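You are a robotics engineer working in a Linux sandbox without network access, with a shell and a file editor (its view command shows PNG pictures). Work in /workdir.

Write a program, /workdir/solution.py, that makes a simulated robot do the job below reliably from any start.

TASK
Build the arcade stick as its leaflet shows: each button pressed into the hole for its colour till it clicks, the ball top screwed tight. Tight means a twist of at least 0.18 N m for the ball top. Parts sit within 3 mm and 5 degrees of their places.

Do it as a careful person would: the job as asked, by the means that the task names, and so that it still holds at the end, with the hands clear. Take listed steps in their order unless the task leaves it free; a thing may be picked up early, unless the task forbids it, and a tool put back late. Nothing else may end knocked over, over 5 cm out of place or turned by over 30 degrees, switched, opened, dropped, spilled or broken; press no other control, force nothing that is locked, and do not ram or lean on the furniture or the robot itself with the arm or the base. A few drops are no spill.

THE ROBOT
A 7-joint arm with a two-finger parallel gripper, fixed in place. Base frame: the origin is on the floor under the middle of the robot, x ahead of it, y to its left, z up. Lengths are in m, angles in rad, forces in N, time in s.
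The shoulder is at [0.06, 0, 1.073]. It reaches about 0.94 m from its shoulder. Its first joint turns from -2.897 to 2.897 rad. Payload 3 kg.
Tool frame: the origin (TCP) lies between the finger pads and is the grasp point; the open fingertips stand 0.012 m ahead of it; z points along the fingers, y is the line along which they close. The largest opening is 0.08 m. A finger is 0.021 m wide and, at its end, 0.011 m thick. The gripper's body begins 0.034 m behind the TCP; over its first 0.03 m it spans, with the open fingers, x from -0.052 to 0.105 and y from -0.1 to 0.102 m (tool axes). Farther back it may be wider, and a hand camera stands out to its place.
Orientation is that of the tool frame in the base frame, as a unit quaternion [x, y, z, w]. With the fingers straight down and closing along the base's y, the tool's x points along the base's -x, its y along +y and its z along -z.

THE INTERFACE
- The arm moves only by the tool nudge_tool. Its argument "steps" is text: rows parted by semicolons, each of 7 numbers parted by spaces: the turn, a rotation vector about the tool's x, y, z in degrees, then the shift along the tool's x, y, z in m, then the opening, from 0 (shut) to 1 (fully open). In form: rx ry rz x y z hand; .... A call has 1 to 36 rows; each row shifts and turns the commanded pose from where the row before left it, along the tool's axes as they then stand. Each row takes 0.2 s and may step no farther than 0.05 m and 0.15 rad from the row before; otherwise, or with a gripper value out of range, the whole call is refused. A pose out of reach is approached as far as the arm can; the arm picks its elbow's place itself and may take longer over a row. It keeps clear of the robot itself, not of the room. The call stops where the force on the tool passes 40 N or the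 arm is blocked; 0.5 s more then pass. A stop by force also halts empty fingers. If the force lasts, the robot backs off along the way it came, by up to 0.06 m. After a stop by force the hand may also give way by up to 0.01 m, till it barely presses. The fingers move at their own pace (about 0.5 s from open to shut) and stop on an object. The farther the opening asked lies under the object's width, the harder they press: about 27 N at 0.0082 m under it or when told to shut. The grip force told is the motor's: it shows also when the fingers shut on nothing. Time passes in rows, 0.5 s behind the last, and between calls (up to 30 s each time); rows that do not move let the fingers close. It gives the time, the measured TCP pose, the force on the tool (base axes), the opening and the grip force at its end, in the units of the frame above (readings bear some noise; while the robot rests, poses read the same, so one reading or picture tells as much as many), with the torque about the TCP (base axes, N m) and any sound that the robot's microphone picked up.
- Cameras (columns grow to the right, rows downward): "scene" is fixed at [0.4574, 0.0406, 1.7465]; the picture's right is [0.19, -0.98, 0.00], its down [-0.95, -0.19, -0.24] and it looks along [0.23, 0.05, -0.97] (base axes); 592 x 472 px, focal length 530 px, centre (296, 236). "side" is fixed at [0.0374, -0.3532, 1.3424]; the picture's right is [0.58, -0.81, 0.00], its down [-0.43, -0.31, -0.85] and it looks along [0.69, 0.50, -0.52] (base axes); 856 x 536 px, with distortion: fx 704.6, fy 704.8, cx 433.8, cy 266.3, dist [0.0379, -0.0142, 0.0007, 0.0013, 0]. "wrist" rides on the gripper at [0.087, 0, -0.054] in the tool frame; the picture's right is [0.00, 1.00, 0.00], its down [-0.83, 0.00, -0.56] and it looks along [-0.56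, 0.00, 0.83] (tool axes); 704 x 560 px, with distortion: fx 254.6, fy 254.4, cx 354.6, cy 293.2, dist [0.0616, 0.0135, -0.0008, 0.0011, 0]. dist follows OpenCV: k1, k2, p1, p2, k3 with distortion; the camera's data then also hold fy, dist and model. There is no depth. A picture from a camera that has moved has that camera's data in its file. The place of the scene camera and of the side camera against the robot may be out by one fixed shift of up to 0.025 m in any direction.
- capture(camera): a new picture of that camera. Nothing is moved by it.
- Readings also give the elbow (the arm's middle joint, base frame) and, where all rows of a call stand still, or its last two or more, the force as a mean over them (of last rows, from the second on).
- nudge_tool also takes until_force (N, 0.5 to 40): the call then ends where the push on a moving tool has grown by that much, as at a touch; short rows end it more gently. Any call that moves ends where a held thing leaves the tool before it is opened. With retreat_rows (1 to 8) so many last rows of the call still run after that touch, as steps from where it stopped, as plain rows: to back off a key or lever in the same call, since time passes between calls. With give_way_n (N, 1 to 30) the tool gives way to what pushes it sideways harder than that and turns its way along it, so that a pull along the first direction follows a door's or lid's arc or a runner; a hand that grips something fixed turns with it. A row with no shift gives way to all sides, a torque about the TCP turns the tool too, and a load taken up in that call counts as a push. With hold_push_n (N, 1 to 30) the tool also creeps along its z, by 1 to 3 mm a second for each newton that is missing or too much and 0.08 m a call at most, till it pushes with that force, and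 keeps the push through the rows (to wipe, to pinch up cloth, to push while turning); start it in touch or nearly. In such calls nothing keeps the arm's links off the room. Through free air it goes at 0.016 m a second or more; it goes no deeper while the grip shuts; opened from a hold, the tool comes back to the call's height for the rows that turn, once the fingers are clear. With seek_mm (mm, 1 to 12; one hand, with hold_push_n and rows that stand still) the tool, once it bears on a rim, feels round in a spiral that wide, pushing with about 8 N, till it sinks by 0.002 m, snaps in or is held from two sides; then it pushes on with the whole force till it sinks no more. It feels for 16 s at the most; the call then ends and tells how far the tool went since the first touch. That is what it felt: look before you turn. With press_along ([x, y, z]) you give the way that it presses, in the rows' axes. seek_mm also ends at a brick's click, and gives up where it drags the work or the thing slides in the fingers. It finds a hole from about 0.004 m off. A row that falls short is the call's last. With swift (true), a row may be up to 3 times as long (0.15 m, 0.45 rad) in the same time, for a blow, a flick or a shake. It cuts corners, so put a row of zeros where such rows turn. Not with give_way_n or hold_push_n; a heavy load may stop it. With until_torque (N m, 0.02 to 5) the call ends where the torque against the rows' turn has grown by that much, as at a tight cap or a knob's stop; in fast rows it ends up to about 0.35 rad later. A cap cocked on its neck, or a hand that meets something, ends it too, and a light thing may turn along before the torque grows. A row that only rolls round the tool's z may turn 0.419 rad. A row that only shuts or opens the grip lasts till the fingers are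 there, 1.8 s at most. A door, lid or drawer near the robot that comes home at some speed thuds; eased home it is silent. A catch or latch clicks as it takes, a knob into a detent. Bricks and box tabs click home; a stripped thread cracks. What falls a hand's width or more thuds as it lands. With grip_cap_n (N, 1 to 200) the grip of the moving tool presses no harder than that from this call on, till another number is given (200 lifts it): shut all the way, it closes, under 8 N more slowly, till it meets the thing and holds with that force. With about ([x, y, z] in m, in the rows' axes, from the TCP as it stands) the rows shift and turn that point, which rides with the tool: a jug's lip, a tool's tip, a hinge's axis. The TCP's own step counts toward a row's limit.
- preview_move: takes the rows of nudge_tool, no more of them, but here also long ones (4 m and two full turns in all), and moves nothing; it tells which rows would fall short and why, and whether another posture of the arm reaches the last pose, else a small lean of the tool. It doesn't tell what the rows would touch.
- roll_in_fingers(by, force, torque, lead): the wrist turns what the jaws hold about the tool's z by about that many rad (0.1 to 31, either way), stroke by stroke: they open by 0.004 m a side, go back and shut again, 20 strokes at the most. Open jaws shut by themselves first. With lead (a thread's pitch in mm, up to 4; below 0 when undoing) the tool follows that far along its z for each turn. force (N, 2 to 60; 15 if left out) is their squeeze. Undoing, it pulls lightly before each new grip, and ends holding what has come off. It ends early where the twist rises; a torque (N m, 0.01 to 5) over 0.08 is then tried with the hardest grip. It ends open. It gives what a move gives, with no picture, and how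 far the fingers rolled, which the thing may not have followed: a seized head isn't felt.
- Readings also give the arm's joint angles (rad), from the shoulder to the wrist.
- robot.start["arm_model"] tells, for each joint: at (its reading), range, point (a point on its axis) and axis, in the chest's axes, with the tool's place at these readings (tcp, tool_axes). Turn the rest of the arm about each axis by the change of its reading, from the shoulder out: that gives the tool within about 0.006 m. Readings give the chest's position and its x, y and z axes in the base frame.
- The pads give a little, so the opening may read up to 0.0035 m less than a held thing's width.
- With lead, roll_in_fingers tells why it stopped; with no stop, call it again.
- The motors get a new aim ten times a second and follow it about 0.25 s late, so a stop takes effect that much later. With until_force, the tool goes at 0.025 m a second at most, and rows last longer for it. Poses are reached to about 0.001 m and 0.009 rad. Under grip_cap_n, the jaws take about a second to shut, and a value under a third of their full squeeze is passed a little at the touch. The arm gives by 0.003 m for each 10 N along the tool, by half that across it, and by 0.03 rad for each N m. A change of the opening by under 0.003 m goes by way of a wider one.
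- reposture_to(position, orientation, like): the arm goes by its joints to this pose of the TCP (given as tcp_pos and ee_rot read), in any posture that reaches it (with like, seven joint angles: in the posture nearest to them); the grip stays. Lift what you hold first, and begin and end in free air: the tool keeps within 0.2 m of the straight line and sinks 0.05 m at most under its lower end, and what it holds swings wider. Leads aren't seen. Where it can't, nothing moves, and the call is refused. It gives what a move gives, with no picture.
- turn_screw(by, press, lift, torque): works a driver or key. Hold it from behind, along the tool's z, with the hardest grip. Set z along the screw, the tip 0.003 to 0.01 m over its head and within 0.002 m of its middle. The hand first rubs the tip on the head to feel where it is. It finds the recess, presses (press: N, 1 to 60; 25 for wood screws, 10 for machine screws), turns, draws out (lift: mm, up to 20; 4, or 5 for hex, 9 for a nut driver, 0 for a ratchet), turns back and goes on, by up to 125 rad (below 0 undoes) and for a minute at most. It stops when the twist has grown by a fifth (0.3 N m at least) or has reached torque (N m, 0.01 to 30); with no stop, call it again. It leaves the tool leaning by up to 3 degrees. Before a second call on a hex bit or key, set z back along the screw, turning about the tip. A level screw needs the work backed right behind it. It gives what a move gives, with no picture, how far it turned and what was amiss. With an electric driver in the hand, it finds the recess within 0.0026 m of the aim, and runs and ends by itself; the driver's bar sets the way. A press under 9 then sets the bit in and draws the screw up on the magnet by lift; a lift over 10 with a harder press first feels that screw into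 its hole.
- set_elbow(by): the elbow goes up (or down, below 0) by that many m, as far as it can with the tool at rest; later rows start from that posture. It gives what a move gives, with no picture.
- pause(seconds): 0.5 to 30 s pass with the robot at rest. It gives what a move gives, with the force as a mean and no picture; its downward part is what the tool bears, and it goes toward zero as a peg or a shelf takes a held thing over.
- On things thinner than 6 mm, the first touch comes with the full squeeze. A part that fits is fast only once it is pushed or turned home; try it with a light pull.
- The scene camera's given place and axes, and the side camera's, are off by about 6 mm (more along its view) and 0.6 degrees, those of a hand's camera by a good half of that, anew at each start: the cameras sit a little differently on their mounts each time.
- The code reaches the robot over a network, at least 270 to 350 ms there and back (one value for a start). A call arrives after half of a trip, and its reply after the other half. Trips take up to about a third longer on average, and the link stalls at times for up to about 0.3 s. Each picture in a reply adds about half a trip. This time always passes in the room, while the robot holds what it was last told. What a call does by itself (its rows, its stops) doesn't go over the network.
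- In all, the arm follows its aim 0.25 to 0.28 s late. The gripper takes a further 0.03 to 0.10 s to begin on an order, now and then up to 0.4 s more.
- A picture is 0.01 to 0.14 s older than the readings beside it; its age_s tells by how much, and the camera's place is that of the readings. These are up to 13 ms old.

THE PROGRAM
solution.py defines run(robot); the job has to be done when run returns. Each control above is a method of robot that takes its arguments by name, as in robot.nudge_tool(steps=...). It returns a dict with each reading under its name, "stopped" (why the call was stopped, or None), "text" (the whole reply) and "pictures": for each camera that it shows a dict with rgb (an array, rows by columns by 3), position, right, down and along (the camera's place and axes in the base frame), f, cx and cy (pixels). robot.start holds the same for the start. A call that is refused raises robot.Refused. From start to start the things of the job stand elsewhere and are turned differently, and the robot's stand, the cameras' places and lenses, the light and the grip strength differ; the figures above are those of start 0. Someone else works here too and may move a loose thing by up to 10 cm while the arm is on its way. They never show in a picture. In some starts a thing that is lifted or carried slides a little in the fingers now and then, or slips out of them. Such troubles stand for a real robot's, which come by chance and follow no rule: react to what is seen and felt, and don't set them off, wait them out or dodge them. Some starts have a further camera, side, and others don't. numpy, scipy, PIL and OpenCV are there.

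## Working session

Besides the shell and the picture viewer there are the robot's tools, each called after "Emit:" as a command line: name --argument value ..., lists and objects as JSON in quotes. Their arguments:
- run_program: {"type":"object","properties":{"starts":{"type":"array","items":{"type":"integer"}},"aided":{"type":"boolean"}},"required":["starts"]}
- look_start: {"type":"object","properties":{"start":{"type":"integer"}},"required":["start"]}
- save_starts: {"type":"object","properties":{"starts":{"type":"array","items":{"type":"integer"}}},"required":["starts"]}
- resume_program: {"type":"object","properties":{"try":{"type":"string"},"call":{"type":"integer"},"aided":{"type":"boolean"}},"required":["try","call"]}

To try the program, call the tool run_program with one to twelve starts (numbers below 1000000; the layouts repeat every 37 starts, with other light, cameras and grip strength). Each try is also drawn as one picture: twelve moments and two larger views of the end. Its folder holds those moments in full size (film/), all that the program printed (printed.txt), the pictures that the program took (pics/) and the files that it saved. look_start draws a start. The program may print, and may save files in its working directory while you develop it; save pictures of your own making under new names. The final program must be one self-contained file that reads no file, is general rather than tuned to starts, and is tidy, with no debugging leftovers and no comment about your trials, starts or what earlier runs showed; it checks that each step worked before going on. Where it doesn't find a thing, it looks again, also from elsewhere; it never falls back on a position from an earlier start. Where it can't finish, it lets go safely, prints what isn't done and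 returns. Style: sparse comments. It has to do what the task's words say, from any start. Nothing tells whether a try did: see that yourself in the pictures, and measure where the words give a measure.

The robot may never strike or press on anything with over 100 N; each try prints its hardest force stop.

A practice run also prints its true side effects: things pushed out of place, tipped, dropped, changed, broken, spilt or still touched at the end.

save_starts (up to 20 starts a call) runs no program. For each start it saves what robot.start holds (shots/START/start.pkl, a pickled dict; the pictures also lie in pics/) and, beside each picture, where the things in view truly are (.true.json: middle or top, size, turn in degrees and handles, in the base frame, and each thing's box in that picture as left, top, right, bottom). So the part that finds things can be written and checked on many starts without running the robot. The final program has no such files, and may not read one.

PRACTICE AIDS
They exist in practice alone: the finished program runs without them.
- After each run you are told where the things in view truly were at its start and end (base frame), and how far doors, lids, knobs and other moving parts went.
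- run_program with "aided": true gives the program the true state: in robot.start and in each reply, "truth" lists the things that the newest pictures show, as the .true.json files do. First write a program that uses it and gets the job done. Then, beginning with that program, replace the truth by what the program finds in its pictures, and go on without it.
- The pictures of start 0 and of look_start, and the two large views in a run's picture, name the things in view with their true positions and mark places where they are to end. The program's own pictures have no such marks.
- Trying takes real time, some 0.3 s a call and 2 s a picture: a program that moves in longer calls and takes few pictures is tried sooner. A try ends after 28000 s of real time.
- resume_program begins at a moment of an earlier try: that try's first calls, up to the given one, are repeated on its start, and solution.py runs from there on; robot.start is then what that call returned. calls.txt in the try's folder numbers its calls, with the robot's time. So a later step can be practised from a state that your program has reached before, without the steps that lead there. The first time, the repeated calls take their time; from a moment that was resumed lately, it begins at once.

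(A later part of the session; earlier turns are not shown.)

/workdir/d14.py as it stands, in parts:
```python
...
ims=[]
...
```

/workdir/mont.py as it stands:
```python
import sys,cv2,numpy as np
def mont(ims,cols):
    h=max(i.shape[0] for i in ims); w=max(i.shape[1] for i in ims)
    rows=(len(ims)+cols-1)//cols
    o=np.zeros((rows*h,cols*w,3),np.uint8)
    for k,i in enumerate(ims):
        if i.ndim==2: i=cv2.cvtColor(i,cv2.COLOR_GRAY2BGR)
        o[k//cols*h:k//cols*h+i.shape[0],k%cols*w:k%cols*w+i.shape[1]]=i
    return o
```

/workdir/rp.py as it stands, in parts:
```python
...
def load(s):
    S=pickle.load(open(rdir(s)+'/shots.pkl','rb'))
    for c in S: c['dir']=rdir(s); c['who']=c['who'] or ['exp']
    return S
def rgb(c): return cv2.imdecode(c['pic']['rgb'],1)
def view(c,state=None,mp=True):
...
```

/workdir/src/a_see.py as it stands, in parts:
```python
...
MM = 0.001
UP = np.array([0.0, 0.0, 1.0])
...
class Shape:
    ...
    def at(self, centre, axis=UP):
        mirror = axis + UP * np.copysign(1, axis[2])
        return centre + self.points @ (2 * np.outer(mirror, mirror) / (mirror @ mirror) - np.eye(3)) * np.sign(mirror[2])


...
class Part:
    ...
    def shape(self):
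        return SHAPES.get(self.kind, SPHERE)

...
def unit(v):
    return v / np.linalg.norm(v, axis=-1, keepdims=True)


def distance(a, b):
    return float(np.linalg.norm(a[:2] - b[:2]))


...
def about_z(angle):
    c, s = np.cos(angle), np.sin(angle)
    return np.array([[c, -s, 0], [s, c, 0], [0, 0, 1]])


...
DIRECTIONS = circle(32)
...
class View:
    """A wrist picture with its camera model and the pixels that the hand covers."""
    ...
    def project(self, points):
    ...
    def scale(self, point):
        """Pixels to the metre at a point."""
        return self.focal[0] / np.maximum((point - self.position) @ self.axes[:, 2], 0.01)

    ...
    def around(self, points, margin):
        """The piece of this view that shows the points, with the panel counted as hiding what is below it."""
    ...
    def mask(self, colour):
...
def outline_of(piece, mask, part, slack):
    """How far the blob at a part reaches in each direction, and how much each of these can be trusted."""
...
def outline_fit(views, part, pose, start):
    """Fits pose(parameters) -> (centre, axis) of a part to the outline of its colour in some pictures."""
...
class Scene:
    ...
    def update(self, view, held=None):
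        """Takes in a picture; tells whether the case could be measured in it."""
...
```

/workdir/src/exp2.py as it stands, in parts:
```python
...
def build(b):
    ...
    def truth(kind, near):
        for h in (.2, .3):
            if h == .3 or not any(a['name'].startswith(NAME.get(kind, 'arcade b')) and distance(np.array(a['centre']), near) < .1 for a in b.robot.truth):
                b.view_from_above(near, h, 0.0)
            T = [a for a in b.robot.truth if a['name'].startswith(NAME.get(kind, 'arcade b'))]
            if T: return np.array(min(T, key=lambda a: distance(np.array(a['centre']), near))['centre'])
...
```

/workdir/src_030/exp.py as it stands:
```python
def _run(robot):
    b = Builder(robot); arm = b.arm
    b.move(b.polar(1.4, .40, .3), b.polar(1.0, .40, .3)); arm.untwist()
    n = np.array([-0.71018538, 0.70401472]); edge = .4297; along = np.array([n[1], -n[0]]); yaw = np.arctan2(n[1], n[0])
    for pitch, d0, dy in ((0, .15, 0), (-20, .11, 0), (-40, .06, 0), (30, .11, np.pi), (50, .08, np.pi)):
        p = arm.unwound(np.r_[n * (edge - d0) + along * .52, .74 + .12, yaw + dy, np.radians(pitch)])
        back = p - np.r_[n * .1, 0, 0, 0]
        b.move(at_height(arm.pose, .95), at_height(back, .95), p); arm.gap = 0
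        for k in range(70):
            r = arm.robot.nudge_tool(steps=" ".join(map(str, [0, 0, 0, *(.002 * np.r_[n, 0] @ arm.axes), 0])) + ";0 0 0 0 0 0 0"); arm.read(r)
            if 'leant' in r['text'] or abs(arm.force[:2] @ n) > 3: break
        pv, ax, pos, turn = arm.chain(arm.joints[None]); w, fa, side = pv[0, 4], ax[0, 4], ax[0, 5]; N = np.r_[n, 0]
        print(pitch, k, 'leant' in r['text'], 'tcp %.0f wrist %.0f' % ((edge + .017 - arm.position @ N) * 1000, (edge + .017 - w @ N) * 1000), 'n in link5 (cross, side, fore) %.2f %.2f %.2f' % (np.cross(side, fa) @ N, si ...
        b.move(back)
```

```bash
cd /workdir; sed -n 470,881p src/a_see.py
```

```text
    _, deepest, _, pixel = cv2.minMaxLoc(darkness)
    _, labels = cv2.connectedComponents((darkness >= 0.6 * deepest).astype(np.uint8))
    ray = piece.ray(np.argwhere(labels == labels[pixel[::-1]]).mean(0)[::-1])
    aside = np.cross(ray, np.cross(view.position - sphere.centre, ray))
    return deepest, unit(ray * np.sqrt(max((15.5 * MM) ** 2 - aside @ aside, (3 * MM) ** 2)) - aside)


class Scene:
    """What is known of the desk and the things on it."""

    def __init__(self):
        self.correction, self.edge_bias, self.white = np.zeros(6), 0.0, np.ones(3)
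        self.desk = USUAL_DESK_HEIGHT
        self.case = self.stand = self.grid = self.walls = self.votes = None
        self.loose, self.sightings, self.case_in_doubt = [], [], False
        self.done, self.may_lie = 0, {"sleeve"}
        self.ball_axis, self.ball_evidence = UP, 0.33

    def prepare(self, view):
        view.prepare(self.correction, self.white)
        return view

    def fitted_parts(self):
        return [Part(kind, to_world(self.case, local)) for kind, local in STEPS[:self.done]]

    def fitted_solids(self, case):
        return [to_world(case, np.maximum(SHAPES[kind].at(local), [-1, -1, 0])) for kind, local in STEPS[:self.done]]

    def case_solids(self):
        shaft = to_world(self.case, SHAFT + lattice([-0.005, 0.005], [-0.005, 0.005], [0, SHAFT_HEIGHT]))
        return [to_world(self.case, CASE_CORNERS), shaft] + self.fitted_solids(self.case)

    def visible_edges(self, view, case, hidden):
        fitted, points = view.cover(self.fitted_solids(case)), to_world(case, EDGE_POINTS)
        blocked = depth_inside(~hidden) <= 3
        blocked[:6] = blocked[:, :6] = blocked[:, -6:] = True
        behind_fitted = np.where(ON_FLANGE, view.sample(fitted, to_world(case, EDGE_POINTS + 2 * MM * EDGE_NORMALS)[None]),
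                                 view.sample(depth_inside(~fitted) <= 3, points[None]))
        clear = (view.sample(blocked, points[None], 1.0) + behind_fitted)[0] == 0
        taken = (EDGE_RINGS >= 0) & (EDGE_RINGS % len(HOLES) < self.done)
        facing = (unit(to_local(case, view.position) - EDGE_POINTS) * EDGE_NORMALS).sum(1) > -0.1
        return np.flatnonzero(clear & np.where(ON_FLANGE, taken & facing, ~taken))

    def fit_case(self, view, case, hidden, free=(0, 1, 3)):
        """Refines a frame of the case; also gives the share of its edges that agree, and the traced edges."""
        case, free = case.copy(), list(free)
        for reach in (6 * MM, 4 * MM, 2.5 * MM, 1.5 * MM):
            chosen = self.visible_edges(view, case, hidden)
            crosswise = np.abs(EDGE_NORMALS[:, 0]) > 0.7
            if min(crosswise[chosen].sum(), (~crosswise[chosen]).sum()) < 10:
                return case, 0.0, None
            traced = trace_edges(view, case, chosen, reach)
            if len(traced[0]) < 15:
                return case, 0.0, None
            case += solve(lambda x: edge_errors(view, case + x @ np.eye(4)[free], traced, self.edge_bias),
                          np.zeros(len(free))) @ np.eye(4)[free]
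        tolerance = 0.8 + 0.5 * MM * view.scale(to_world(case, EDGE_POINTS[traced[0]]))
        agreeing = traced[0][np.abs(edge_errors(view, case, traced, self.edge_bias)) < tolerance]
        return case, min(group[agreeing].sum() / group[chosen].sum() for group in (crosswise, ~crosswise)), traced

    def search_case(self, view, hidden, free=(0, 1, 3)):
        z = self.desk + CASE_HEIGHT
        height = view.position[2] - z
        grid = Grid(view.position + view.axes[:, 2] * min(height, 0.3), z, min(0.25 + height, 0.6), 4 * MM)
        frame, _ = grid.search(view.whites(grid, hidden), panel_pattern, 0.19, np.radians(np.arange(0, 360, 6)))
        return self.fit_case(view, frame, hidden, free)

    def locate_case(self, view, held=None):
        """Follows the case, which may have been moved. Tells whether it could be measured."""
        hidden = view.hand | view.cover([held.points] if held else [], 4)
        case, share, _ = self.fit_case(view, self.case, hidden)
        self.case_in_doubt = False
        if share < 0.8:
            grid = Grid(self.case, self.case[2], 0.3, 4 * MM)
            image = view.whites(grid, hidden)
            frame, score = grid.search(image, panel_pattern, 0.19, self.case[3:], 0.12)
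            gain = score - (image * panel_pattern(to_local(self.case, grid.points))).sum()
            fits = [(case, share), self.fit_case(view, frame, hidden)[:2], self.search_case(view, hidden)[:2]]
            case, share = max(fits, key=lambda fit: fit[1])
            self.case_in_doubt = share <= 0.6 and gain > 0.08
        if share > 0.6:
            self.case = case
        return share > 0.6 or (share > 0.35 and distance(case, self.case) < 1.5 * MM and not self.case_in_doubt)

    def take_white(self, view):
        """Takes the light's colour from the panel, or from the grey hand before the case is found."""
        colours = view.rgb[depth_inside(view.hand) > 6]
        if self.case is not None:
            points = lattice(np.linspace(-0.12, 0.12, 25), np.linspace(-0.05, 0.08, 14), [0])
            colours = view.sample(view.rgb, to_world(self.case, points)[None])[0]
        colours = colours[(colours.min(1) > 0.6 * np.median(colours)) & (colours.max(1) < 245)]
        if len(colours) > 20:
            self.white = np.median(colours / colours.mean(1, keepdims=True), 0)

    def calibrate(self, views, traced):
        """Fits the camera's mount, the case and the desk's height to several views of the panel."""
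        def errors(x):
            for view in views:
                view.aim(x[4:10])
            pixels = [edge_errors(view, x[:4], edges, x[10] / MM) for view, edges in zip(views, traced)]
            return np.concatenate(pixels + [x[4:7] / 0.01, x[7:10] / 0.02])

        x = solve(errors, np.r_[self.case, self.correction, 0.0], 8.0)
        for _ in range(2):
            x = solve(errors, x)
            errors(x)
            traced = [trace_edges(v, x[:4], self.visible_edges(v, x[:4], v.hand), 2 * MM) for v in views]
        worst = max(np.median(np.abs(edge_errors(v, x[:4], e, x[10] / MM))) for v, e in zip(views, traced))
        if worst < 0.6:
            self.case, self.correction, self.edge_bias = x[:4], x[4:10], x[10] / MM
            self.desk = x[2] - CASE_HEIGHT
        return worst < 0.6

    def floor_under(self, point, kind=None):
        """The height at which a part of this kind rests at this place."""
        if box_distance(to_local(self.case, point), PANEL_HALF) < 0:
            return self.case[2]
        if self.stand is not None and box_distance(to_local(self.stand, point), STAND_HALF) < 0:
            on_peg = kind == "washer" and distance(point, self.stand) < 28 * MM
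            return self.desk + (WASHER_REST if on_peg else STAND_HEIGHT)
        return self.desk

    def hole_outlines(self):
        return [to_world(self.case, hole + np.c_[r * circle(24), np.zeros(24)]) for hole, r in zip(HOLES, HOLE_RADII)]

    def hide_known(self, view, held=None):
        """Marks the pixels in which no loose part can be made out."""
        panel = to_world(self.case, CASE_CORNERS[1::2] * [0.96, 0.94, 0])
        view.panel, view.panel_height = view.cover([panel]), self.case[2]
        sides = view.cover(self.case_solids()[:1], 2) & ~view.panel
        known = self.hole_outlines() + self.case_solids()[1:] + ([held.points] if held else [])
        view.hidden = view.hand | sides | view.cover(known, 2)

    def shows_in_place(self, view, step):
        """Whether a picture shows a step's part at its place on the case."""
        kind, local = STEPS[step]
        colour, points = SHAPES[kind].colour, to_world(self.case, SHAPES[kind].at(local))
        piece = view.around(points, 12 * MM * view.scale(points[0]))
        others = [solid for other, solid in enumerate(self.fitted_solids(self.case)) if other != step]
        piece.hidden = piece.hand | piece.cover(others * (kind != "ball") + self.hole_outlines() * (kind == "start"))
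        inside = piece.cover([points[points[:, 2] > self.case[2] - MM]]) & ~piece.hidden
        around = piece.cover([points], 9 * MM * view.scale(points[0])) & ~piece.hidden
        if inside.sum() < 12:
            return False
        dark = piece.light < 0.6 * np.percentile(piece.light[around], 70)
        return (piece.mask(colour) & (dark | (colour in COLOURS)))[inside].mean() > 0.45

    def find_stray(self, views, kind):
        """A part that has fallen on the case, where it may rest at any tilt, from pictures taken on several sides."""
        colour, depths = SHAPES[kind].colour, []
        spots = to_world(self.case, lattice(np.arange(-141, 142, 3), np.arange(-96, 97, 3), [2, 10, 18, 28]) * MM)
        for view in views:
            self.hide_known(view)
            alike = [solid for solid, (other, _) in zip(self.fitted_solids(self.case), STEPS)
                     if other == kind or colour not in COLOURS and SHAPES[other].colour not in COLOURS]
            view.hidden = view.hand | view.cover(alike, 2)
            if colour not in COLOURS:
                view.hidden |= view.cover(self.hole_outlines()[self.done:] + self.case_solids()[1:2], 2)
                view.hidden |= depth_inside(view.panel) < 3
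                view.darkness = 0.55 * cv2.morphologyEx(view.light, cv2.MORPH_CLOSE, np.ones((61, 61)))
            depth = depth_inside(filled(view.mask(colour), (20 * MM * view.scale(self.case[:3])) ** 2))
            depths.append(view.sample(depth, spots[None])[0] / view.scale(spots))
        depths = np.sort(depths, 0)
        best = np.argmax(depths[:-1].sum(0))
        if depths[-2, best] < 4 * MM:
            return None

        def tilted(x):
            return x[:3], about_z(x[4] * 50) @ [np.sin(x[3] * 50), 0, np.cos(x[3] * 50)]

        tilts = np.radians(np.r_[[[10, 0], [170, 0]], lattice([45, 90, 135], np.arange(0, 360, 60))]) / 50
        stray = max((outline_fit(views, Part(kind, spots[best], panel=self.case[2]), tilted, np.r_[spots[best], tilt])
                     for tilt in tilts), key=lambda fit: fit.match)
        stray.axis = stray.axis * np.copysign(1, stray.axis[2]) if kind == "sleeve" else UP  # the others' tilt hardly shows
        stray.confirmed, stray.blur, stray.sight = True, 0.0, UP
        return stray if stray.match > 0.6 and box_distance(to_local(self.case, stray.centre), PANEL_HALF) < 0 else None

    def count_loose(self, kind):
        return sum(needed == kind for needed, _ in STEPS[self.done:])

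    def detect(self, view, among_clutter=False):
        """The loose parts that a picture shows."""
        found, highlight = [], (20 * MM * view.focal[0] / (view.position[2] - self.desk)) ** 2
        for colour in [*COLOURS, "black", "grey"]:
            kinds = [kind for kind in SHAPES if SHAPES[kind].colour == colour and self.count_loose(kind)]
            depth = depth_inside(filled(view.mask(colour), highlight))
            for _ in range(40 if kinds else 0):
                _, radius, _, pixel = cv2.minMaxLoc(depth)
                if radius < 1.9:
                    break
                cv2.circle(depth, pixel, int(1.8 * radius + 2), 0, -1)
                found += [self.identify(view, kind, pixel, radius, among_clutter) for kind in kinds]
        kept = []
        for part in sorted(filter(None, found), key=lambda p: -p.match):
            if all(distance(part.centre, other.centre) > 18 * MM for other in kept):
                kept.append(part)
        return kept

    def identify(self, view, kind, pixel, radius, among_clutter):
        """The part of this kind that a blob is, if it has the size and shape and stands free."""
        shape = SHAPES[kind]
        spot = view.on_plane(pixel, self.case[2] + shape.height / 2)
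        if box_distance(to_local(self.case, spot), PANEL_HALF) > 0:
            spot = view.on_plane(pixel, self.desk + 18 * MM)
        spot = view.on_plane(pixel, self.floor_under(spot, kind) + shape.height / 2)
        pixels, sight = view.scale(spot), unit(view.position - spot)
        if not 0.45 < (radius + 0.5) / pixels / shape.radius < 1.45 or sight[2] < 0.5:
            return None
        if kind != "washer" and self.floor_under(spot, "washer") > self.floor_under(spot):
            return None
        piece = view.around(shape.at(spot), 14 * MM * pixels + 5)
        ring = piece.cover([shape.at(spot)], 12 * MM * pixels + 2) & ~piece.hidden
        ring &= ~piece.cover([shape.at(spot)], 4 * MM * pixels + 1)
        ground = piece.wood | (np.linalg.norm(piece.chroma, axis=2) > 0.45) | piece.panel
        if not ring.any() or ground[ring].mean() < 0.4 or not (among_clutter or self.in_open(view, spot)):
            return None
        part = self.fit_resting(view, Part(kind, spot))
        if part.match < (0.6 if among_clutter else 0.7) or self.shown(view, part) < 0.7:
            return None
        if shape.colour not in COLOURS and not looks_dark(piece, part, ring):
            return None
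        part.sight, part.picture = sight, piece
        part.blur = 10 * MM * (1.05 - part.match) + 1 / pixels / sight[2]
        return part

    def shown(self, view, part):
        """The share of a part's place that a picture shows."""
        piece = view.around(part.points, 2)
        inside = piece.cover([part.points]) & ~piece.hidden
        return inside.sum() / max(cv2.contourArea(cv2.convexHull(view.project(part.points).astype(np.float32))), 1)

    def fit_resting(self, view, part):
        """Fits a part that rests on something: standing, or lying if that agrees clearly better."""
        shape, floor = part.shape, self.floor_under(part.centre, part.kind)
        upright = outline_fit([view], part, lambda x: (np.append(x, floor + shape.height / 2), UP), part.centre[:2])
        old = next((old for old in self.loose if old.kind == part.kind and distance(old.centre, part.centre) < 0.02), None)
        slender, lay = part.kind == "sleeve", old and not old.stands
        if part.kind not in self.may_lie or not (lay or 0.35 < upright.match < (0.88 if slender else 1)):
            return upright

        def lying(x):
            axis = unit(about_z(x[2] * 50)[:, 0] + shape.lean * UP)
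            return np.append(x[:2], floor - shape.at(0, axis)[:, 2].min()), axis

        turns = np.radians(np.arange(0, 180 if slender else 360, 60)) / 50
        fallen = max((outline_fit([view], part, lying, np.append(upright.centre[:2], turn)) for turn in turns),
                     key=lambda fit: fit.match)
        lead = fallen.match - upright.match
        if old and old.picture and old.sight @ unit(view.position - part.centre) < 0.975:
            mask = old.picture.mask(shape.colour)
            lead += overlap(old.picture, mask, fallen) - overlap(old.picture, mask, upright)
            if lay:
                lead = max(lead, overlap(old.picture, mask, old) + self.agreement(view, old)
                           - overlap(old.picture, mask, upright) - upright.match)
        end_on = (fallen.axis[:2] @ unit((view.position - part.centre)[:2])) ** 2
        return fallen if lead > (0.06 + 0.1 * end_on * (not lay) if slender else 0.035) else upright

    def agreement(self, view, part):
        piece = view.around(part.points, 10 * MM * view.scale(part.centre))
        return overlap(piece, piece.mask(part.shape.colour), part)

    def in_open(self, view, point):
        """Whether a point is over the desk, with no clutter between it and the camera."""
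        if self.walls is None:
            return True
        sight = point + np.linspace(0, 1, 40)[:, None] * (view.position - point)
        return self.grid.read(self.off_desk, point[None])[0] < 5 * MM and np.min(self.clutter_gaps(sight)) > 9 * MM

    def locate_stand(self, view):
        grid = Grid(self.case, self.desk + STAND_HEIGHT, 0.55, 3 * MM)
        usable = view.wood & ~view.hand & ~view.cover(self.case_solids(), 4)
        tint = np.clip((-view.chroma[..., 1] - 0.5 * view.chroma[..., 0] - 0.13) / 0.13, 0, 1)
        image = view.sample((2 * tint - 1) * usable, grid.points)
        frame, score = grid.search(image, stand_pattern, 0.12, np.radians(np.arange(0, 180, 6)))
        before = -1 if self.stand is None else (image * stand_pattern(to_local(self.stand, grid.points))).sum()
        if score > max(0.7, before + 0.1):
            self.stand = frame

    def update(self, view, held=None):
        """Takes in a picture; tells whether the case could be measured in it."""
        case_seen = self.locate_case(view, held)
        self.locate_stand(view)
        self.hide_known(view, held)
        found = self.detect(view)
        for ball in [part for part in found if part.kind == "ball"]:
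            self.follow_ball(view, ball)
        for old in self.loose:
            new = next((part for part in found if distance(part.centre, old.centre) < 18 * MM), None)
            if new is not None:
                found[found.index(new)] = self.merge(view, old, new)
            elif self.count_loose(old.kind) and not self.is_gone(view, old):
                found.append(old)
        self.loose = found
        return case_seen

    def lose(self, kind):
        """Notes that a part may have fallen any way up."""
        if kind == "ball":
            self.ball_axis, self.ball_evidence = UP, 0.33
        elif kind != "washer":
            self.may_lie.add(kind)

    def follow_ball(self, view, ball):
        evidence, axis = ball_hole(view, ball, [part for part in self.loose if part.kind != "ball"])
        if evidence > self.ball_evidence:
            self.ball_axis, self.ball_evidence = axis, evidence

    def merge(self, view, old, new):
        """What to believe of two sightings at nearly one place."""
        old.blur += 0.1 * MM
        if old.kind == new.kind and old.stands == new.stands and distance(old.centre, new.centre) < old.blur + new.blur:
            confirmed, sharper = old.confirmed or old.sight @ new.sight < 0.975, min(old, new, key=lambda part: part.blur)
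            sharper.sight, sharper.picture, sharper.confirmed = old.sight, old.picture, confirmed
            return sharper
        still_fits = self.agreement(view, old) > new.match - 0.2
        return old if old.confirmed and old.blur < new.blur and still_fits else new

    def is_gone(self, view, part):
        if self.shown(view, part) < 0.7 or view.scale(part.centre) * part.shape.radius < 4:
            return False
        piece = view.around(part.points, 2)
        return piece.mask(part.shape.colour)[piece.cover([part.points])].mean() < 0.15

    def gather(self, view):
        """Adds what a picture shows of the desk's top to the evidence for the map."""
        if self.grid is None:
            self.grid = Grid(self.case, self.desk, 0.72, 4 * MM)
            self.votes = np.zeros((5, *self.grid.points.shape[:2]))
        points = self.grid.points
        sight = view.sample(~(view.hand | view.cover(self.case_solids(), 2)), points) > 0.9
        sight &= unit(view.position - points)[..., 2] > 0.35
        glare = (np.linalg.norm(view.chroma - 0.6 * WOOD, axis=2) < 0.08) & (view.light > view.level)
        masks = view.wood, view.wood | glare, view.neutral & (view.light > 0.4 * view.level), ~view.neutral & ~view.wood
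        self.votes += [sight * view.sample(mask, points) for mask in masks] + [sight]
        self.hide_known(view)
        self.sightings += self.detect(view, among_clutter=True)

    def map_desk(self, shoulder):
        """Finds the desk's edges and sorts what else stands on it by how high it may be."""
        grid, (wood, bare, pale, tinted, seen) = self.grid, self.votes
        top = large_patches(opened(wood > 0.6 * seen, 3), 0.01 / grid.step ** 2)
        rim = grid.points[top & (depth_inside(top) < 1.5) & (depth_inside(seen > 0) > 3)][:, :2]
        if len(rim) < 100:
            return False
        reach = rim @ circle(1440).T
        along = circle(1440)[np.exp((reach - reach.max(0)) / (3 * MM)).sum(0).argmax()]
        normals = np.array([along, -along, along[::-1] * [1, -1], along[::-1] * [-1, 1]])
        limits = np.sort(grid.points[top][:, :2] @ normals.T, 0)[-20]
        front = np.argmax(normals @ shoulder[:2] - limits)
        closed = np.arange(4) != front
        self.walls = normals[closed], limits[closed] + 15 * MM  # a wall may stand at any edge but the front
        self.off_desk = (grid.points[..., :2] @ normals.T - limits).max(-1)

        other = (self.off_desk < -12 * MM) & (seen > 0) & (bare < 0.6)
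        unsure = np.where(seen > 1, 12 * MM, 60 * MM)  # beside the case, one picture's glare or shade proves nothing
        other &= box_distance(to_local(self.case, grid.points), CASE_HALF) > unsure
        for part in self.sightings:
            if sum(p.kind == part.kind and distance(p.centre, part.centre) < 7 * MM for p in self.sightings) > 1:
                other &= np.linalg.norm(grid.points[..., :2] - part.centre[:2], axis=-1) > part.shape.radius + 18 * MM
        mat, sheet = (grid.distance_to(large_patches(opened(other & (votes > 0.6 * seen), 1), 0.012 / grid.step ** 2))
                      for votes in (tinted, pale))
        sheet = filled(sheet < 12 * MM, np.inf) & other & (mat > 0.08)
        mat = grid.distance_to(filled(mat < 8 * MM, np.inf)) + 8 * MM
        self.map_sheets(opened(sheet, 2), -normals[front])
        self.to_mat, self.to_tall = mat, grid.distance_to(opened(other & (mat > 0) & (self.to_sheet > 0), 2))
        return True

    def map_sheets(self, cells, ahead):
        """A leaflet leans back from its front edge, over all the desk behind it."""
        depth, across = np.moveaxis(self.grid.points[..., :2] @ np.array([ahead, ahead[::-1] * [1, -1]]).T, -1, 0)
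        lane = ((across - across.min()) / self.grid.step).astype(int)
        edge = np.full(lane.max() + 1, 9.0)
        np.minimum.at(edge, lane[cells], depth[cells])
        self.to_sheet = self.grid.distance_to(depth >= edge[lane])
        lanes = np.arange(len(edge)) * self.grid.step
        self.past_sheet_edge = depth - (edge + 0.25 * np.abs(lanes[:, None] - lanes)).min(1)[lane]

    def clutter_gaps(self, points):
        """Distances from points to the mat, to tall clutter and to the leaning leaflets."""
        height = points[..., 2] - self.desk
        mat, tall, sheet, past = (self.grid.read(image, points)
                                  for image in (self.to_mat, self.to_tall, self.to_sheet, self.past_sheet_edge))
        return [prism(mat, height - 0.04), prism(tall, height - 0.17),
                np.maximum(prism(sheet, height - 0.28), 0.43 * height - 0.9 * past)]

    def room_gaps(self, points):
        """Distances from points to the walls and the clutter."""
        if self.walls is None:
            return [np.ones(points.shape[:-1])]
        normals, limits = self.walls
        return [(limits - points[..., :2] @ normals.T).min(-1), *self.clutter_gaps(points)]

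    def gaps(self, points, but=None):
        """The least distance from each set of points to each kind of obstacle, less a margin for error."""
        def post(base, radius, top):
            return prism(np.linalg.norm(points[..., :2] - base[:2], axis=-1) - radius, z - top)

        def parts(some):
            return np.min([np.ones(z.shape)] + [post(p.centre, np.linalg.norm((p.points - p.centre)[:, :2], axis=1).max(),
                                                     p.points[:, 2].max()) for p in some if p is not but], 0)

        z, panel = points[..., 2], self.case[2]
        gaps = [gap - 5 * MM for gap in self.room_gaps(points)]
        gaps += [z - self.desk - MM, parts(self.loose) - 1.5 * MM, parts(self.fitted_parts()) - MM,
                 prism(box_distance(to_local(self.case, points), CASE_HALF + 2 * MM), z - panel - 2 * MM),
                 post(to_world(self.case, SHAFT), 6 * MM, panel + SHAFT_HEIGHT + 2 * MM)]
        if self.stand is not None:
            board = prism(box_distance(to_local(self.stand, points), STAND_HALF + 2 * MM), z - self.desk - STAND_HEIGHT)
            pegs = [post(to_world(self.stand, np.array([k * PEG_PITCH, 0, 0])), 9 * MM, self.desk + PEG_HEIGHT)
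                    for k in (-1, 0, 1)]
            gaps.append(np.min([board, *pegs], 0) - MM)
        return np.stack([gap.min(-1) for gap in gaps], -1)
```

```bash
cd /workdir; cat > d26.py <<'E'
from rp import *
rows=[];ims=[]
for s in (58,59,61,67,70,71):
    S=load(s)
    for i,c in enumerate(S):
        if c['who'][0]!='top': continue
        kind=c['who'][1]
        T=[a for a in c['truth'] or [] if a['name'].startswith('small' if kind=='start' else 'arcade b')]
        if not T: continue
        a=min(T,key=lambda a:distance(np.array(a['centre']),c['place'])); ce=np.array(a['centre'])
        sc,v=view(c)
        pc=v.around(Part(kind,ce).points,22*MM*v.scale(ce))
        rows.append(dict(v=dict(vars(copy.deepcopy(pc))),ce=ce,tilt=a['tilt'],kind=kind,s=s,i=i,desk=sc.desk,a=a))
        if kind=='start':
            im=cv2.resize(np.clip(pc.rgb[...,::-1],0,255).astype(np.uint8),(150,150),interpolation=cv2.INTER_CUBIC)
            cv2.putText(im,'%d:%d t%d'%(s,i,a['tilt']),(2,12),0,.4,(0,0,255),1); ims.append((a['tilt'],im))
pickle.dump(rows,open('/tmp/d26.pkl','wb'))
ims.sort(key=lambda t:t[0])
cv2.imwrite('v/a.png',mont([m for _,m in ims],10))
import collections
print(collections.Counter((r['kind']=='start',round(r['tilt']/90)) for r in rows))
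E
python d26.py
```

```text
Counter({(True, 1): 26, (False, 1): 24, (True, 0): 18, (True, 2): 18, (False, 2): 16, (False, 0): 8})
```

View /workdir/v/a.png

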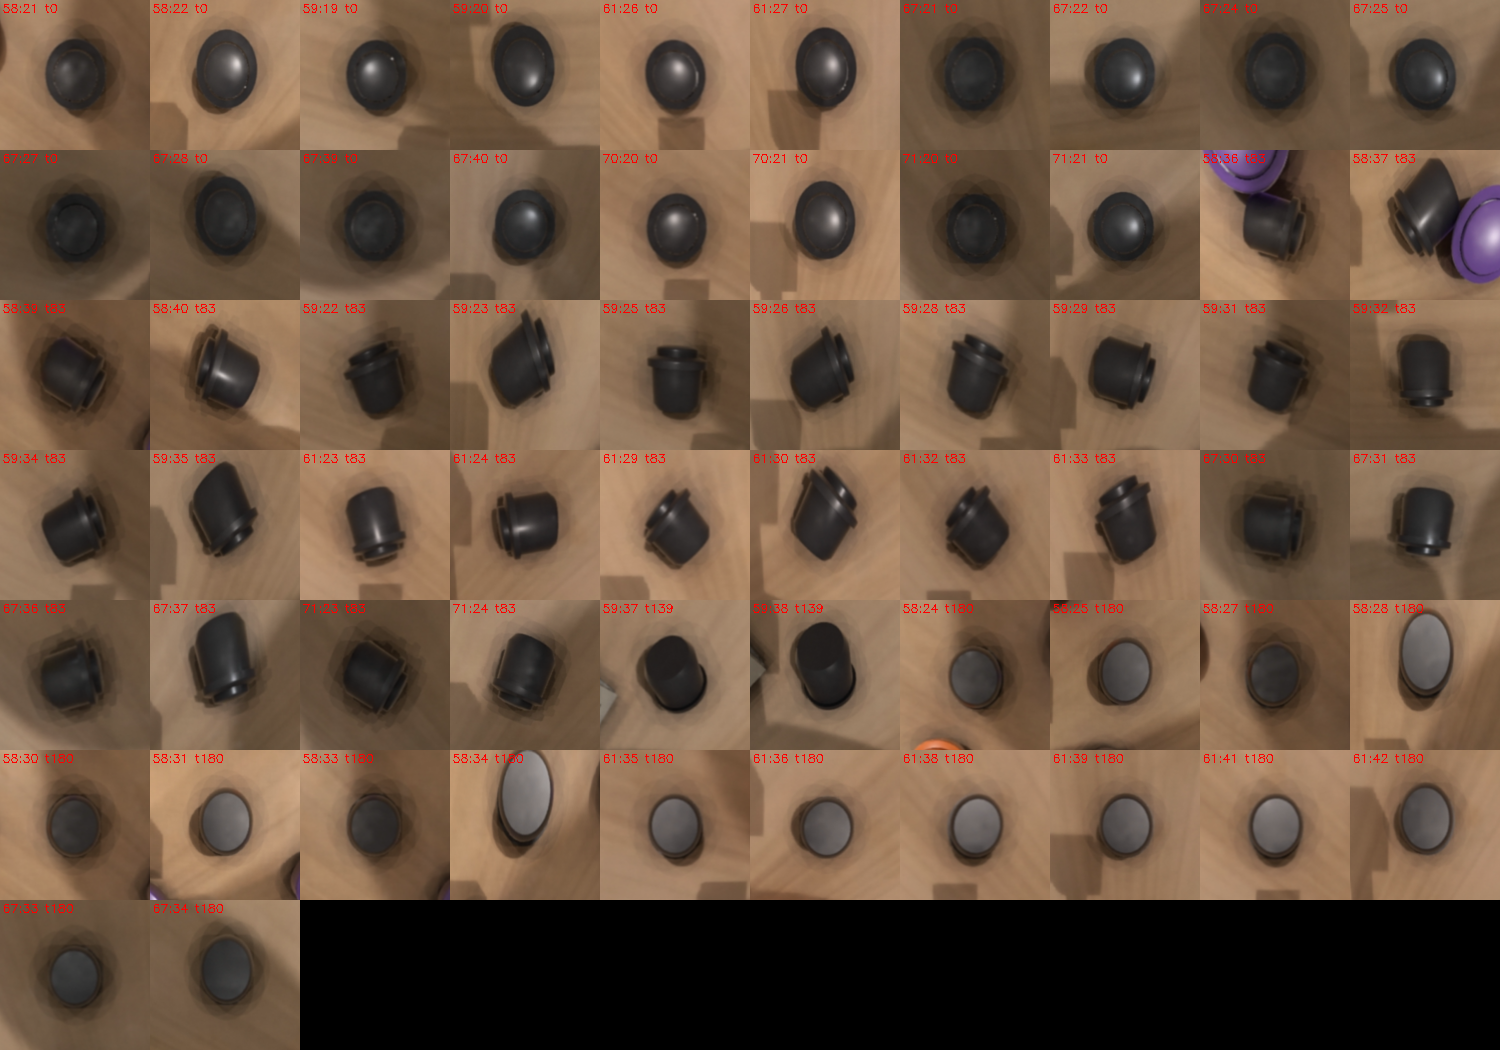

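```bash
cd /workdir; cat > d27.py <<'E'
from rp import *
O=pickle.load(open('/tmp/d26.pkl','rb')); res=[]
def misfit(v,part):
    piece=v.around(part.points,16*MM*v.scale(part.centre)+8)
    o=outline_of(piece,piece.mask(part.shape.colour),replace(part,panel=1e-9),4*MM)
    if o is None: return 9
    _,seen,trust=o
    e=((piece.project(part.points)@DIRECTIONS.T).max(0)-seen)[trust>0]/v.scale(part.centre)/MM
    return float(np.std(e))
for o in O:
    v=View.__new__(View); vars(v).update(o['v']); ce=o['ce']
    part=Part(o['kind'],ce); shape=part.shape; floor=o['desk']
    up=outline_fit([v],part,lambda x:(np.append(x,floor+shape.height/2),UP),ce[:2])
    def lying(x):
        axis=unit(about_z(x[2]*50)[:,0]+shape.lean*UP)
        return np.append(x[:2],floor-shape.at(0,axis)[:,2].min()),axis
    F=[outline_fit([v],part,lying,np.append(up.centre[:2],t)) for t in np.radians(np.arange(0,360,60))/50]
    fa=max(F,key=lambda f:f.match); fb=min(F,key=lambda f:misfit(v,f))
    az=lambda f:int(np.degrees(np.arctan2(f.axis[1],f.axis[0])))
    res.append((o['kind']=='start',round(o['tilt']/90),o['s'],o['i'],round(unit(v.position-ce)[2],2),round(100*up.match),round(100*fa.match),'%.2f %.2f'%(misfit(v,up),misfit(v,fb)),az(fa),az(fb),int(o['a'].get('turn',0)),np.round((fb.centre-ce)*1000,1)))
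for r in sorted(res,key=lambda r:r[:4]): print(*r)
print(O[0]['a'])
E
python d27.py
```

```text
False 0 58 55 1.0 0 0 9.00 9.00 0 0 0 [0. 0. 0.]
False 0 58 56 1.0 0 0 9.00 9.00 0 0 0 [0. 0. 0.]
False 0 61 48 1.0 98 89 0.20 1.32 -61 -61 0 [ 0.5 -0.8  3.3]
False 0 61 49 1.0 99 89 0.11 1.40 -178 -119 0 [-0.9 -1.   3.3]
False 0 61 57 1.0 98 89 0.12 1.47 59 121 0 [-0.3  0.8  3.3]
False 0 61 58 1.0 99 88 0.13 1.39 119 56 0 [-0.   0.8  3.3]
False 0 71 37 1.0 99 89 0.15 1.49 59 -59 0 [0.9 0.1 2.8]
False 0 71 38 1.0 100 89 0.12 1.50 179 -118 0 [-0.4 -0.2  2.8]
False 1 58 46 1.0 88 95 1.47 0.40 67 67 0 [ 0.1 -0.7  0. ]
False 1 58 47 1.0 86 96 1.77 0.44 67 67 0 [-0.4 -0.7  0. ]
False 1 58 49 1.0 79 85 2.65 1.60 145 -125 0 [-0.7 -0.7 -0. ]
False 1 58 50 1.0 80 84 2.28 1.74 -126 -126 0 [-1.2 -0.6  0. ]
False 1 58 52 1.0 88 96 1.19 0.52 167 167 0 [ 0.3 -0.2  0. ]
False 1 58 53 1.0 89 96 1.38 0.44 167 167 0 [-0.2  0.   0. ]
False 1 61 51 1.0 90 97 1.47 0.48 16 16 0 [-0.  -0.   0.3]
False 1 61 52 1.0 88 97 1.58 0.45 15 15 0 [-0.5 -0.4  0.3]
False 1 61 54 1.0 89 97 1.40 0.55 8 8 0 [-0.1 -0.6  0.3]
False 1 61 55 1.0 88 97 1.65 0.48 7 7 0 [-0.6 -0.4  0.3]
False 1 70 27 1.0 88 96 1.26 0.46 -99 -99 0 [0.2 0.  0.6]
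False 1 70 28 1.0 88 97 1.27 0.45 -97 -97 0 [-0.3 -0.1  0.6]
False 1 70 30 1.0 88 97 1.29 0.47 -98 -98 0 [-0.1  0.7  0.6]
False 1 70 31 1.0 88 96 1.22 0.68 -98 -98 0 [-0.3  0.5  0.6]
False 1 70 33 1.0 88 96 1.28 0.44 -105 -105 0 [1.  0.4 0.6]
False 1 70 34 1.0 89 97 1.26 0.70 -106 -106 0 [0.6 0.2 0.6]
False 1 70 36 1.0 89 97 1.16 0.46 -90 -90 0 [0.5 1.  0.6]
False 1 70 37 1.0 89 96 1.19 0.60 -87 -87 0 [0.2 0.3 0.6]
False 1 71 28 1.0 89 97 1.50 0.51 66 66 0 [ 0.5  1.  -0.2]
False 1 71 29 1.0 87 95 1.54 0.45 65 65 0 [-0.2  1.  -0.2]
False 1 71 31 1.0 89 96 1.47 0.51 44 44 0 [ 0.2  1.1 -0.2]
False 1 71 32 1.0 88 96 1.27 0.54 42 42 0 [ 0.1  1.  -0.2]
False 1 71 34 1.0 89 97 1.43 0.62 32 32 0 [ 0.5  1.4 -0.2]
False 1 71 35 1.0 88 96 1.27 0.46 31 29 0 [ 0.6  1.1 -0.2]
False 2 59 42 1.0 84 86 0.13 1.49 -179 -179 0 [-0.6  1.1  3.1]
False 2 59 43 1.0 84 87 0.28 1.48 118 -178 0 [-1.1  0.4  3.1]
False 2 59 45 1.0 88 89 0.23 1.48 1 1 0 [0.9 0.4 3.1]
False 2 59 46 1.0 80 82 0.24 1.49 -179 119 0 [-0.5  1.9  3.1]
False 2 59 48 1.0 87 88 0.25 1.43 4 -64 0 [0.5 0.3 3. ]
False 2 59 49 1.0 79 81 0.23 1.51 118 2 0 [0.2 1.4 3.1]
False 2 59 51 1.0 87 89 0.30 1.51 3 -60 0 [-0.  -0.3  3.1]
False 2 59 52 1.0 82 84 0.22 1.48 120 -178 0 [-1.5  1.1  3.1]
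False 2 67 46 1.0 88 89 0.27 1.58 59 177 0 [0.3 0.6 3. ]
False 2 67 47 1.0 86 88 0.22 1.42 -176 -117 0 [-0.3 -0.5  3. ]
False 2 67 49 1.0 88 89 0.29 1.50 59 59 0 [0.8 0.8 3.1]
False 2 67 50 1.0 85 87 0.25 1.53 -179 -179 0 [-1.3  0.   3.1]
False 2 67 52 1.0 88 89 0.32 1.47 57 57 0 [0.8 0.8 3. ]
False 2 67 53 1.0 85 87 0.29 1.54 -121 -57 0 [-0.3 -1.   3. ]
False 2 67 55 1.0 88 89 0.36 1.47 58 58 0 [0.6 0.  3. ]
False 2 67 56 1.0 85 87 0.22 1.52 178 57 0 [0.1 0.7 3. ]
True 0 58 21 1.0 100 88 0.14 1.22 -62 65 0 [0.3 0.4 0. ]
True 0 58 22 1.0 97 87 0.14 1.11 0 177 0 [-1.3 -0.1  0.1]
True 0 59 19 1.0 98 87 0.13 1.20 -177 -177 0 [-0.8  0.6  0.1]
True 0 59 20 1.0 97 87 0.12 1.11 2 -175 0 [-1.1  0.8  0.1]
True 0 61 26 1.0 97 88 0.14 1.10 -122 -122 0 [ 0.  -0.9  0.3]
True 0 61 27 1.0 97 87 0.14 1.20 -123 -123 0 [-0.4 -0.7  0.3]
True 0 67 21 1.0 100 90 0.16 1.15 -116 62 0 [1.3 0.8 0.1]
True 0 67 22 1.0 96 86 0.13 1.15 179 179 0 [-0.4  0.3  0.1]
True 0 67 24 1.0 100 89 0.18 1.10 -122 57 0 [0.5 0.7 0.1]
True 0 67 25 1.0 96 86 0.14 1.17 61 -179 0 [-1.4  0.7  0.1]
True 0 67 27 1.0 100 89 0.15 1.15 2 -177 0 [0.4 0.2 0.1]
True 0 67 28 1.0 99 88 0.11 1.21 57 -3 0 [0.9 0.1 0.1]
True 0 67 39 1.0 100 89 0.18 1.23 -63 178 0 [-0.2 -0.4  0.1]
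True 0 67 40 1.0 98 87 0.14 1.15 119 -57 0 [ 0.7 -0.6  0.1]
True 0 70 20 1.0 98 88 0.14 1.14 57 -124 0 [0.5 0.2 0.6]
True 0 70 21 1.0 97 87 0.15 1.19 63 117 0 [-0.1  1.9  0.6]
True 0 71 20 1.0 100 89 0.13 1.20 -57 58 0 [ 1.3  1.7 -0.2]
True 0 71 21 1.0 98 87 0.13 1.18 120 -2 0 [ 0.8  1.7 -0.2]
True 1 58 36 1.0 82 76 2.07 1.20 61 172 0 [0.3 0.4 0.1]
True 1 58 37 1.0 85 86 1.34 1.61 59 -173 0 [-0.8 -4.   0.1]
True 1 58 39 1.0 83 80 1.30 0.67 -23 142 0 [ 0.3 -0.5  0.1]
True 1 58 40 1.0 81 79 1.26 0.46 -52 141 0 [-0.2 -1.2  0.1]
True 1 59 22 1.0 87 84 0.86 0.52 -136 -136 0 [0.4 0.2 0.1]
True 1 59 23 1.0 86 85 1.16 0.79 -134 -134 0 [-0.1  1.1  0.1]
True 1 59 25 1.0 87 85 0.90 0.46 -161 -161 0 [0.4 0.7 0.1]
True 1 59 26 1.0 85 83 1.20 0.61 -161 -161 0 [0.3 0.8 0.1]
True 1 59 28 1.0 88 86 0.90 0.60 -173 -173 0 [-0.1  0.2  0.1]
True 1 59 29 1.0 85 84 1.36 0.67 -170 -170 0 [-0.3 -0.   0.1]
True 1 59 31 1.0 87 85 0.88 0.42 0 -178 0 [0.1 0.4 0.1]
True 1 59 32 1.0 86 85 0.91 0.61 -178 -178 0 [-0.5  0.5  0.1]
True 1 59 34 1.0 87 83 1.08 0.62 143 143 0 [0.2 0.3 0.1]
True 1 59 35 1.0 85 83 1.04 0.79 152 152 0 [-0.3 -0.   0.1]
True 1 61 23 1.0 86 82 0.81 0.60 52 52 0 [ 0.  -0.1  0.3]
True 1 61 24 1.0 86 83 1.26 0.53 52 52 0 [-0.2 -0.2  0.3]
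True 1 61 29 1.0 86 83 0.98 0.56 -65 -65 0 [-0.4  0.5  0.3]
True 1 61 30 1.0 86 85 0.89 0.63 -65 -65 0 [-1.3  0.3  0.3]
True 1 61 32 1.0 86 82 0.99 0.60 -79 -79 0 [-0.3  0.4  0.4]
True 1 61 33 1.0 87 85 0.89 0.54 -79 -79 0 [-0.5  0.3  0.4]
True 1 67 30 1.0 86 83 1.29 0.58 -9 158 0 [0.7 0.1 0.1]
True 1 67 31 1.0 82 79 0.91 0.68 145 158 0 [ 0.  -0.3  0.1]
True 1 67 36 1.0 84 81 1.41 0.93 155 155 0 [1.2 0.2 0. ]
True 1 67 37 1.0 83 80 1.03 0.76 156 156 0 [-0.1 -0.3  0.1]
True 1 71 23 1.0 85 82 1.33 0.79 108 108 0 [ 0.4  1.1 -0.2]
True 1 71 24 1.0 86 84 0.93 0.59 105 105 0 [-0.1  0.9 -0.2]
True 2 58 24 1.0 72 68 1.05 1.39 -3 -3 0 [0.3 0.4 0. ]
True 2 58 25 1.0 62 61 0.29 1.23 -61 -171 0 [-1.7 -0.5  0.1]
True 2 58 27 1.0 68 65 0.41 1.33 -177 -177 0 [-0.4 -0.2  0.1]
True 2 58 28 1.0 64 63 3.62 1.18 -39 -176 0 [-0.7 -0.9  0. ]
True 2 58 30 1.0 64 61 0.44 1.13 -171 125 0 [-0.   0.8  0. ]
True 2 58 31 1.0 65 64 0.44 1.24 61 -175 0 [-1.6 -0.6  0. ]
True 2 58 33 1.0 65 62 0.53 1.10 55 -53 0 [ 1.2 -0.6  0. ]
True 2 58 34 0.99 68 67 0.86 0.96 -61 64 0 [-1.3  1.1  0. ]
True 2 59 37 1.0 88 89 1.18 1.29 -3 -3 0 [ 1.5  0.3 -1.9]
True 2 59 38 1.0 87 90 1.17 1.18 174 174 0 [-0.4  0.5 -2. ]
True 2 61 35 1.0 64 62 0.76 1.32 -128 129 0 [0.5 0.7 0.4]
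True 2 61 36 1.0 64 62 0.38 1.21 -1 57 0 [-0.9  0.8  0.3]
True 2 61 38 1.0 65 62 1.34 1.22 -165 -60 0 [ 1.8 -0.5  0.4]
True 2 61 39 1.0 62 60 0.40 1.23 -58 2 0 [0.6 0.6 0.3]
True 2 61 41 1.0 61 59 2.56 1.77 -136 119 0 [1.8 0.8 0.4]
True 2 61 42 1.0 72 70 0.59 1.26 -3 -3 0 [-0.5  0.9  0.3]
True 2 67 33 1.0 67 64 0.36 1.18 -57 -115 0 [ 0.3 -0.   0. ]
True 2 67 34 1.0 63 62 0.41 1.24 -2 -57 0 [ 0.2 -1.1  0.1]
{'name': 'small start button', 'centre': [0.125, 0.536, 0.753], 'size': [0.027, 0.027, 0.026], 'yaw': -140.0, 'tilt': 0, 'foot_top_z': [0.74, 0.766]}
```

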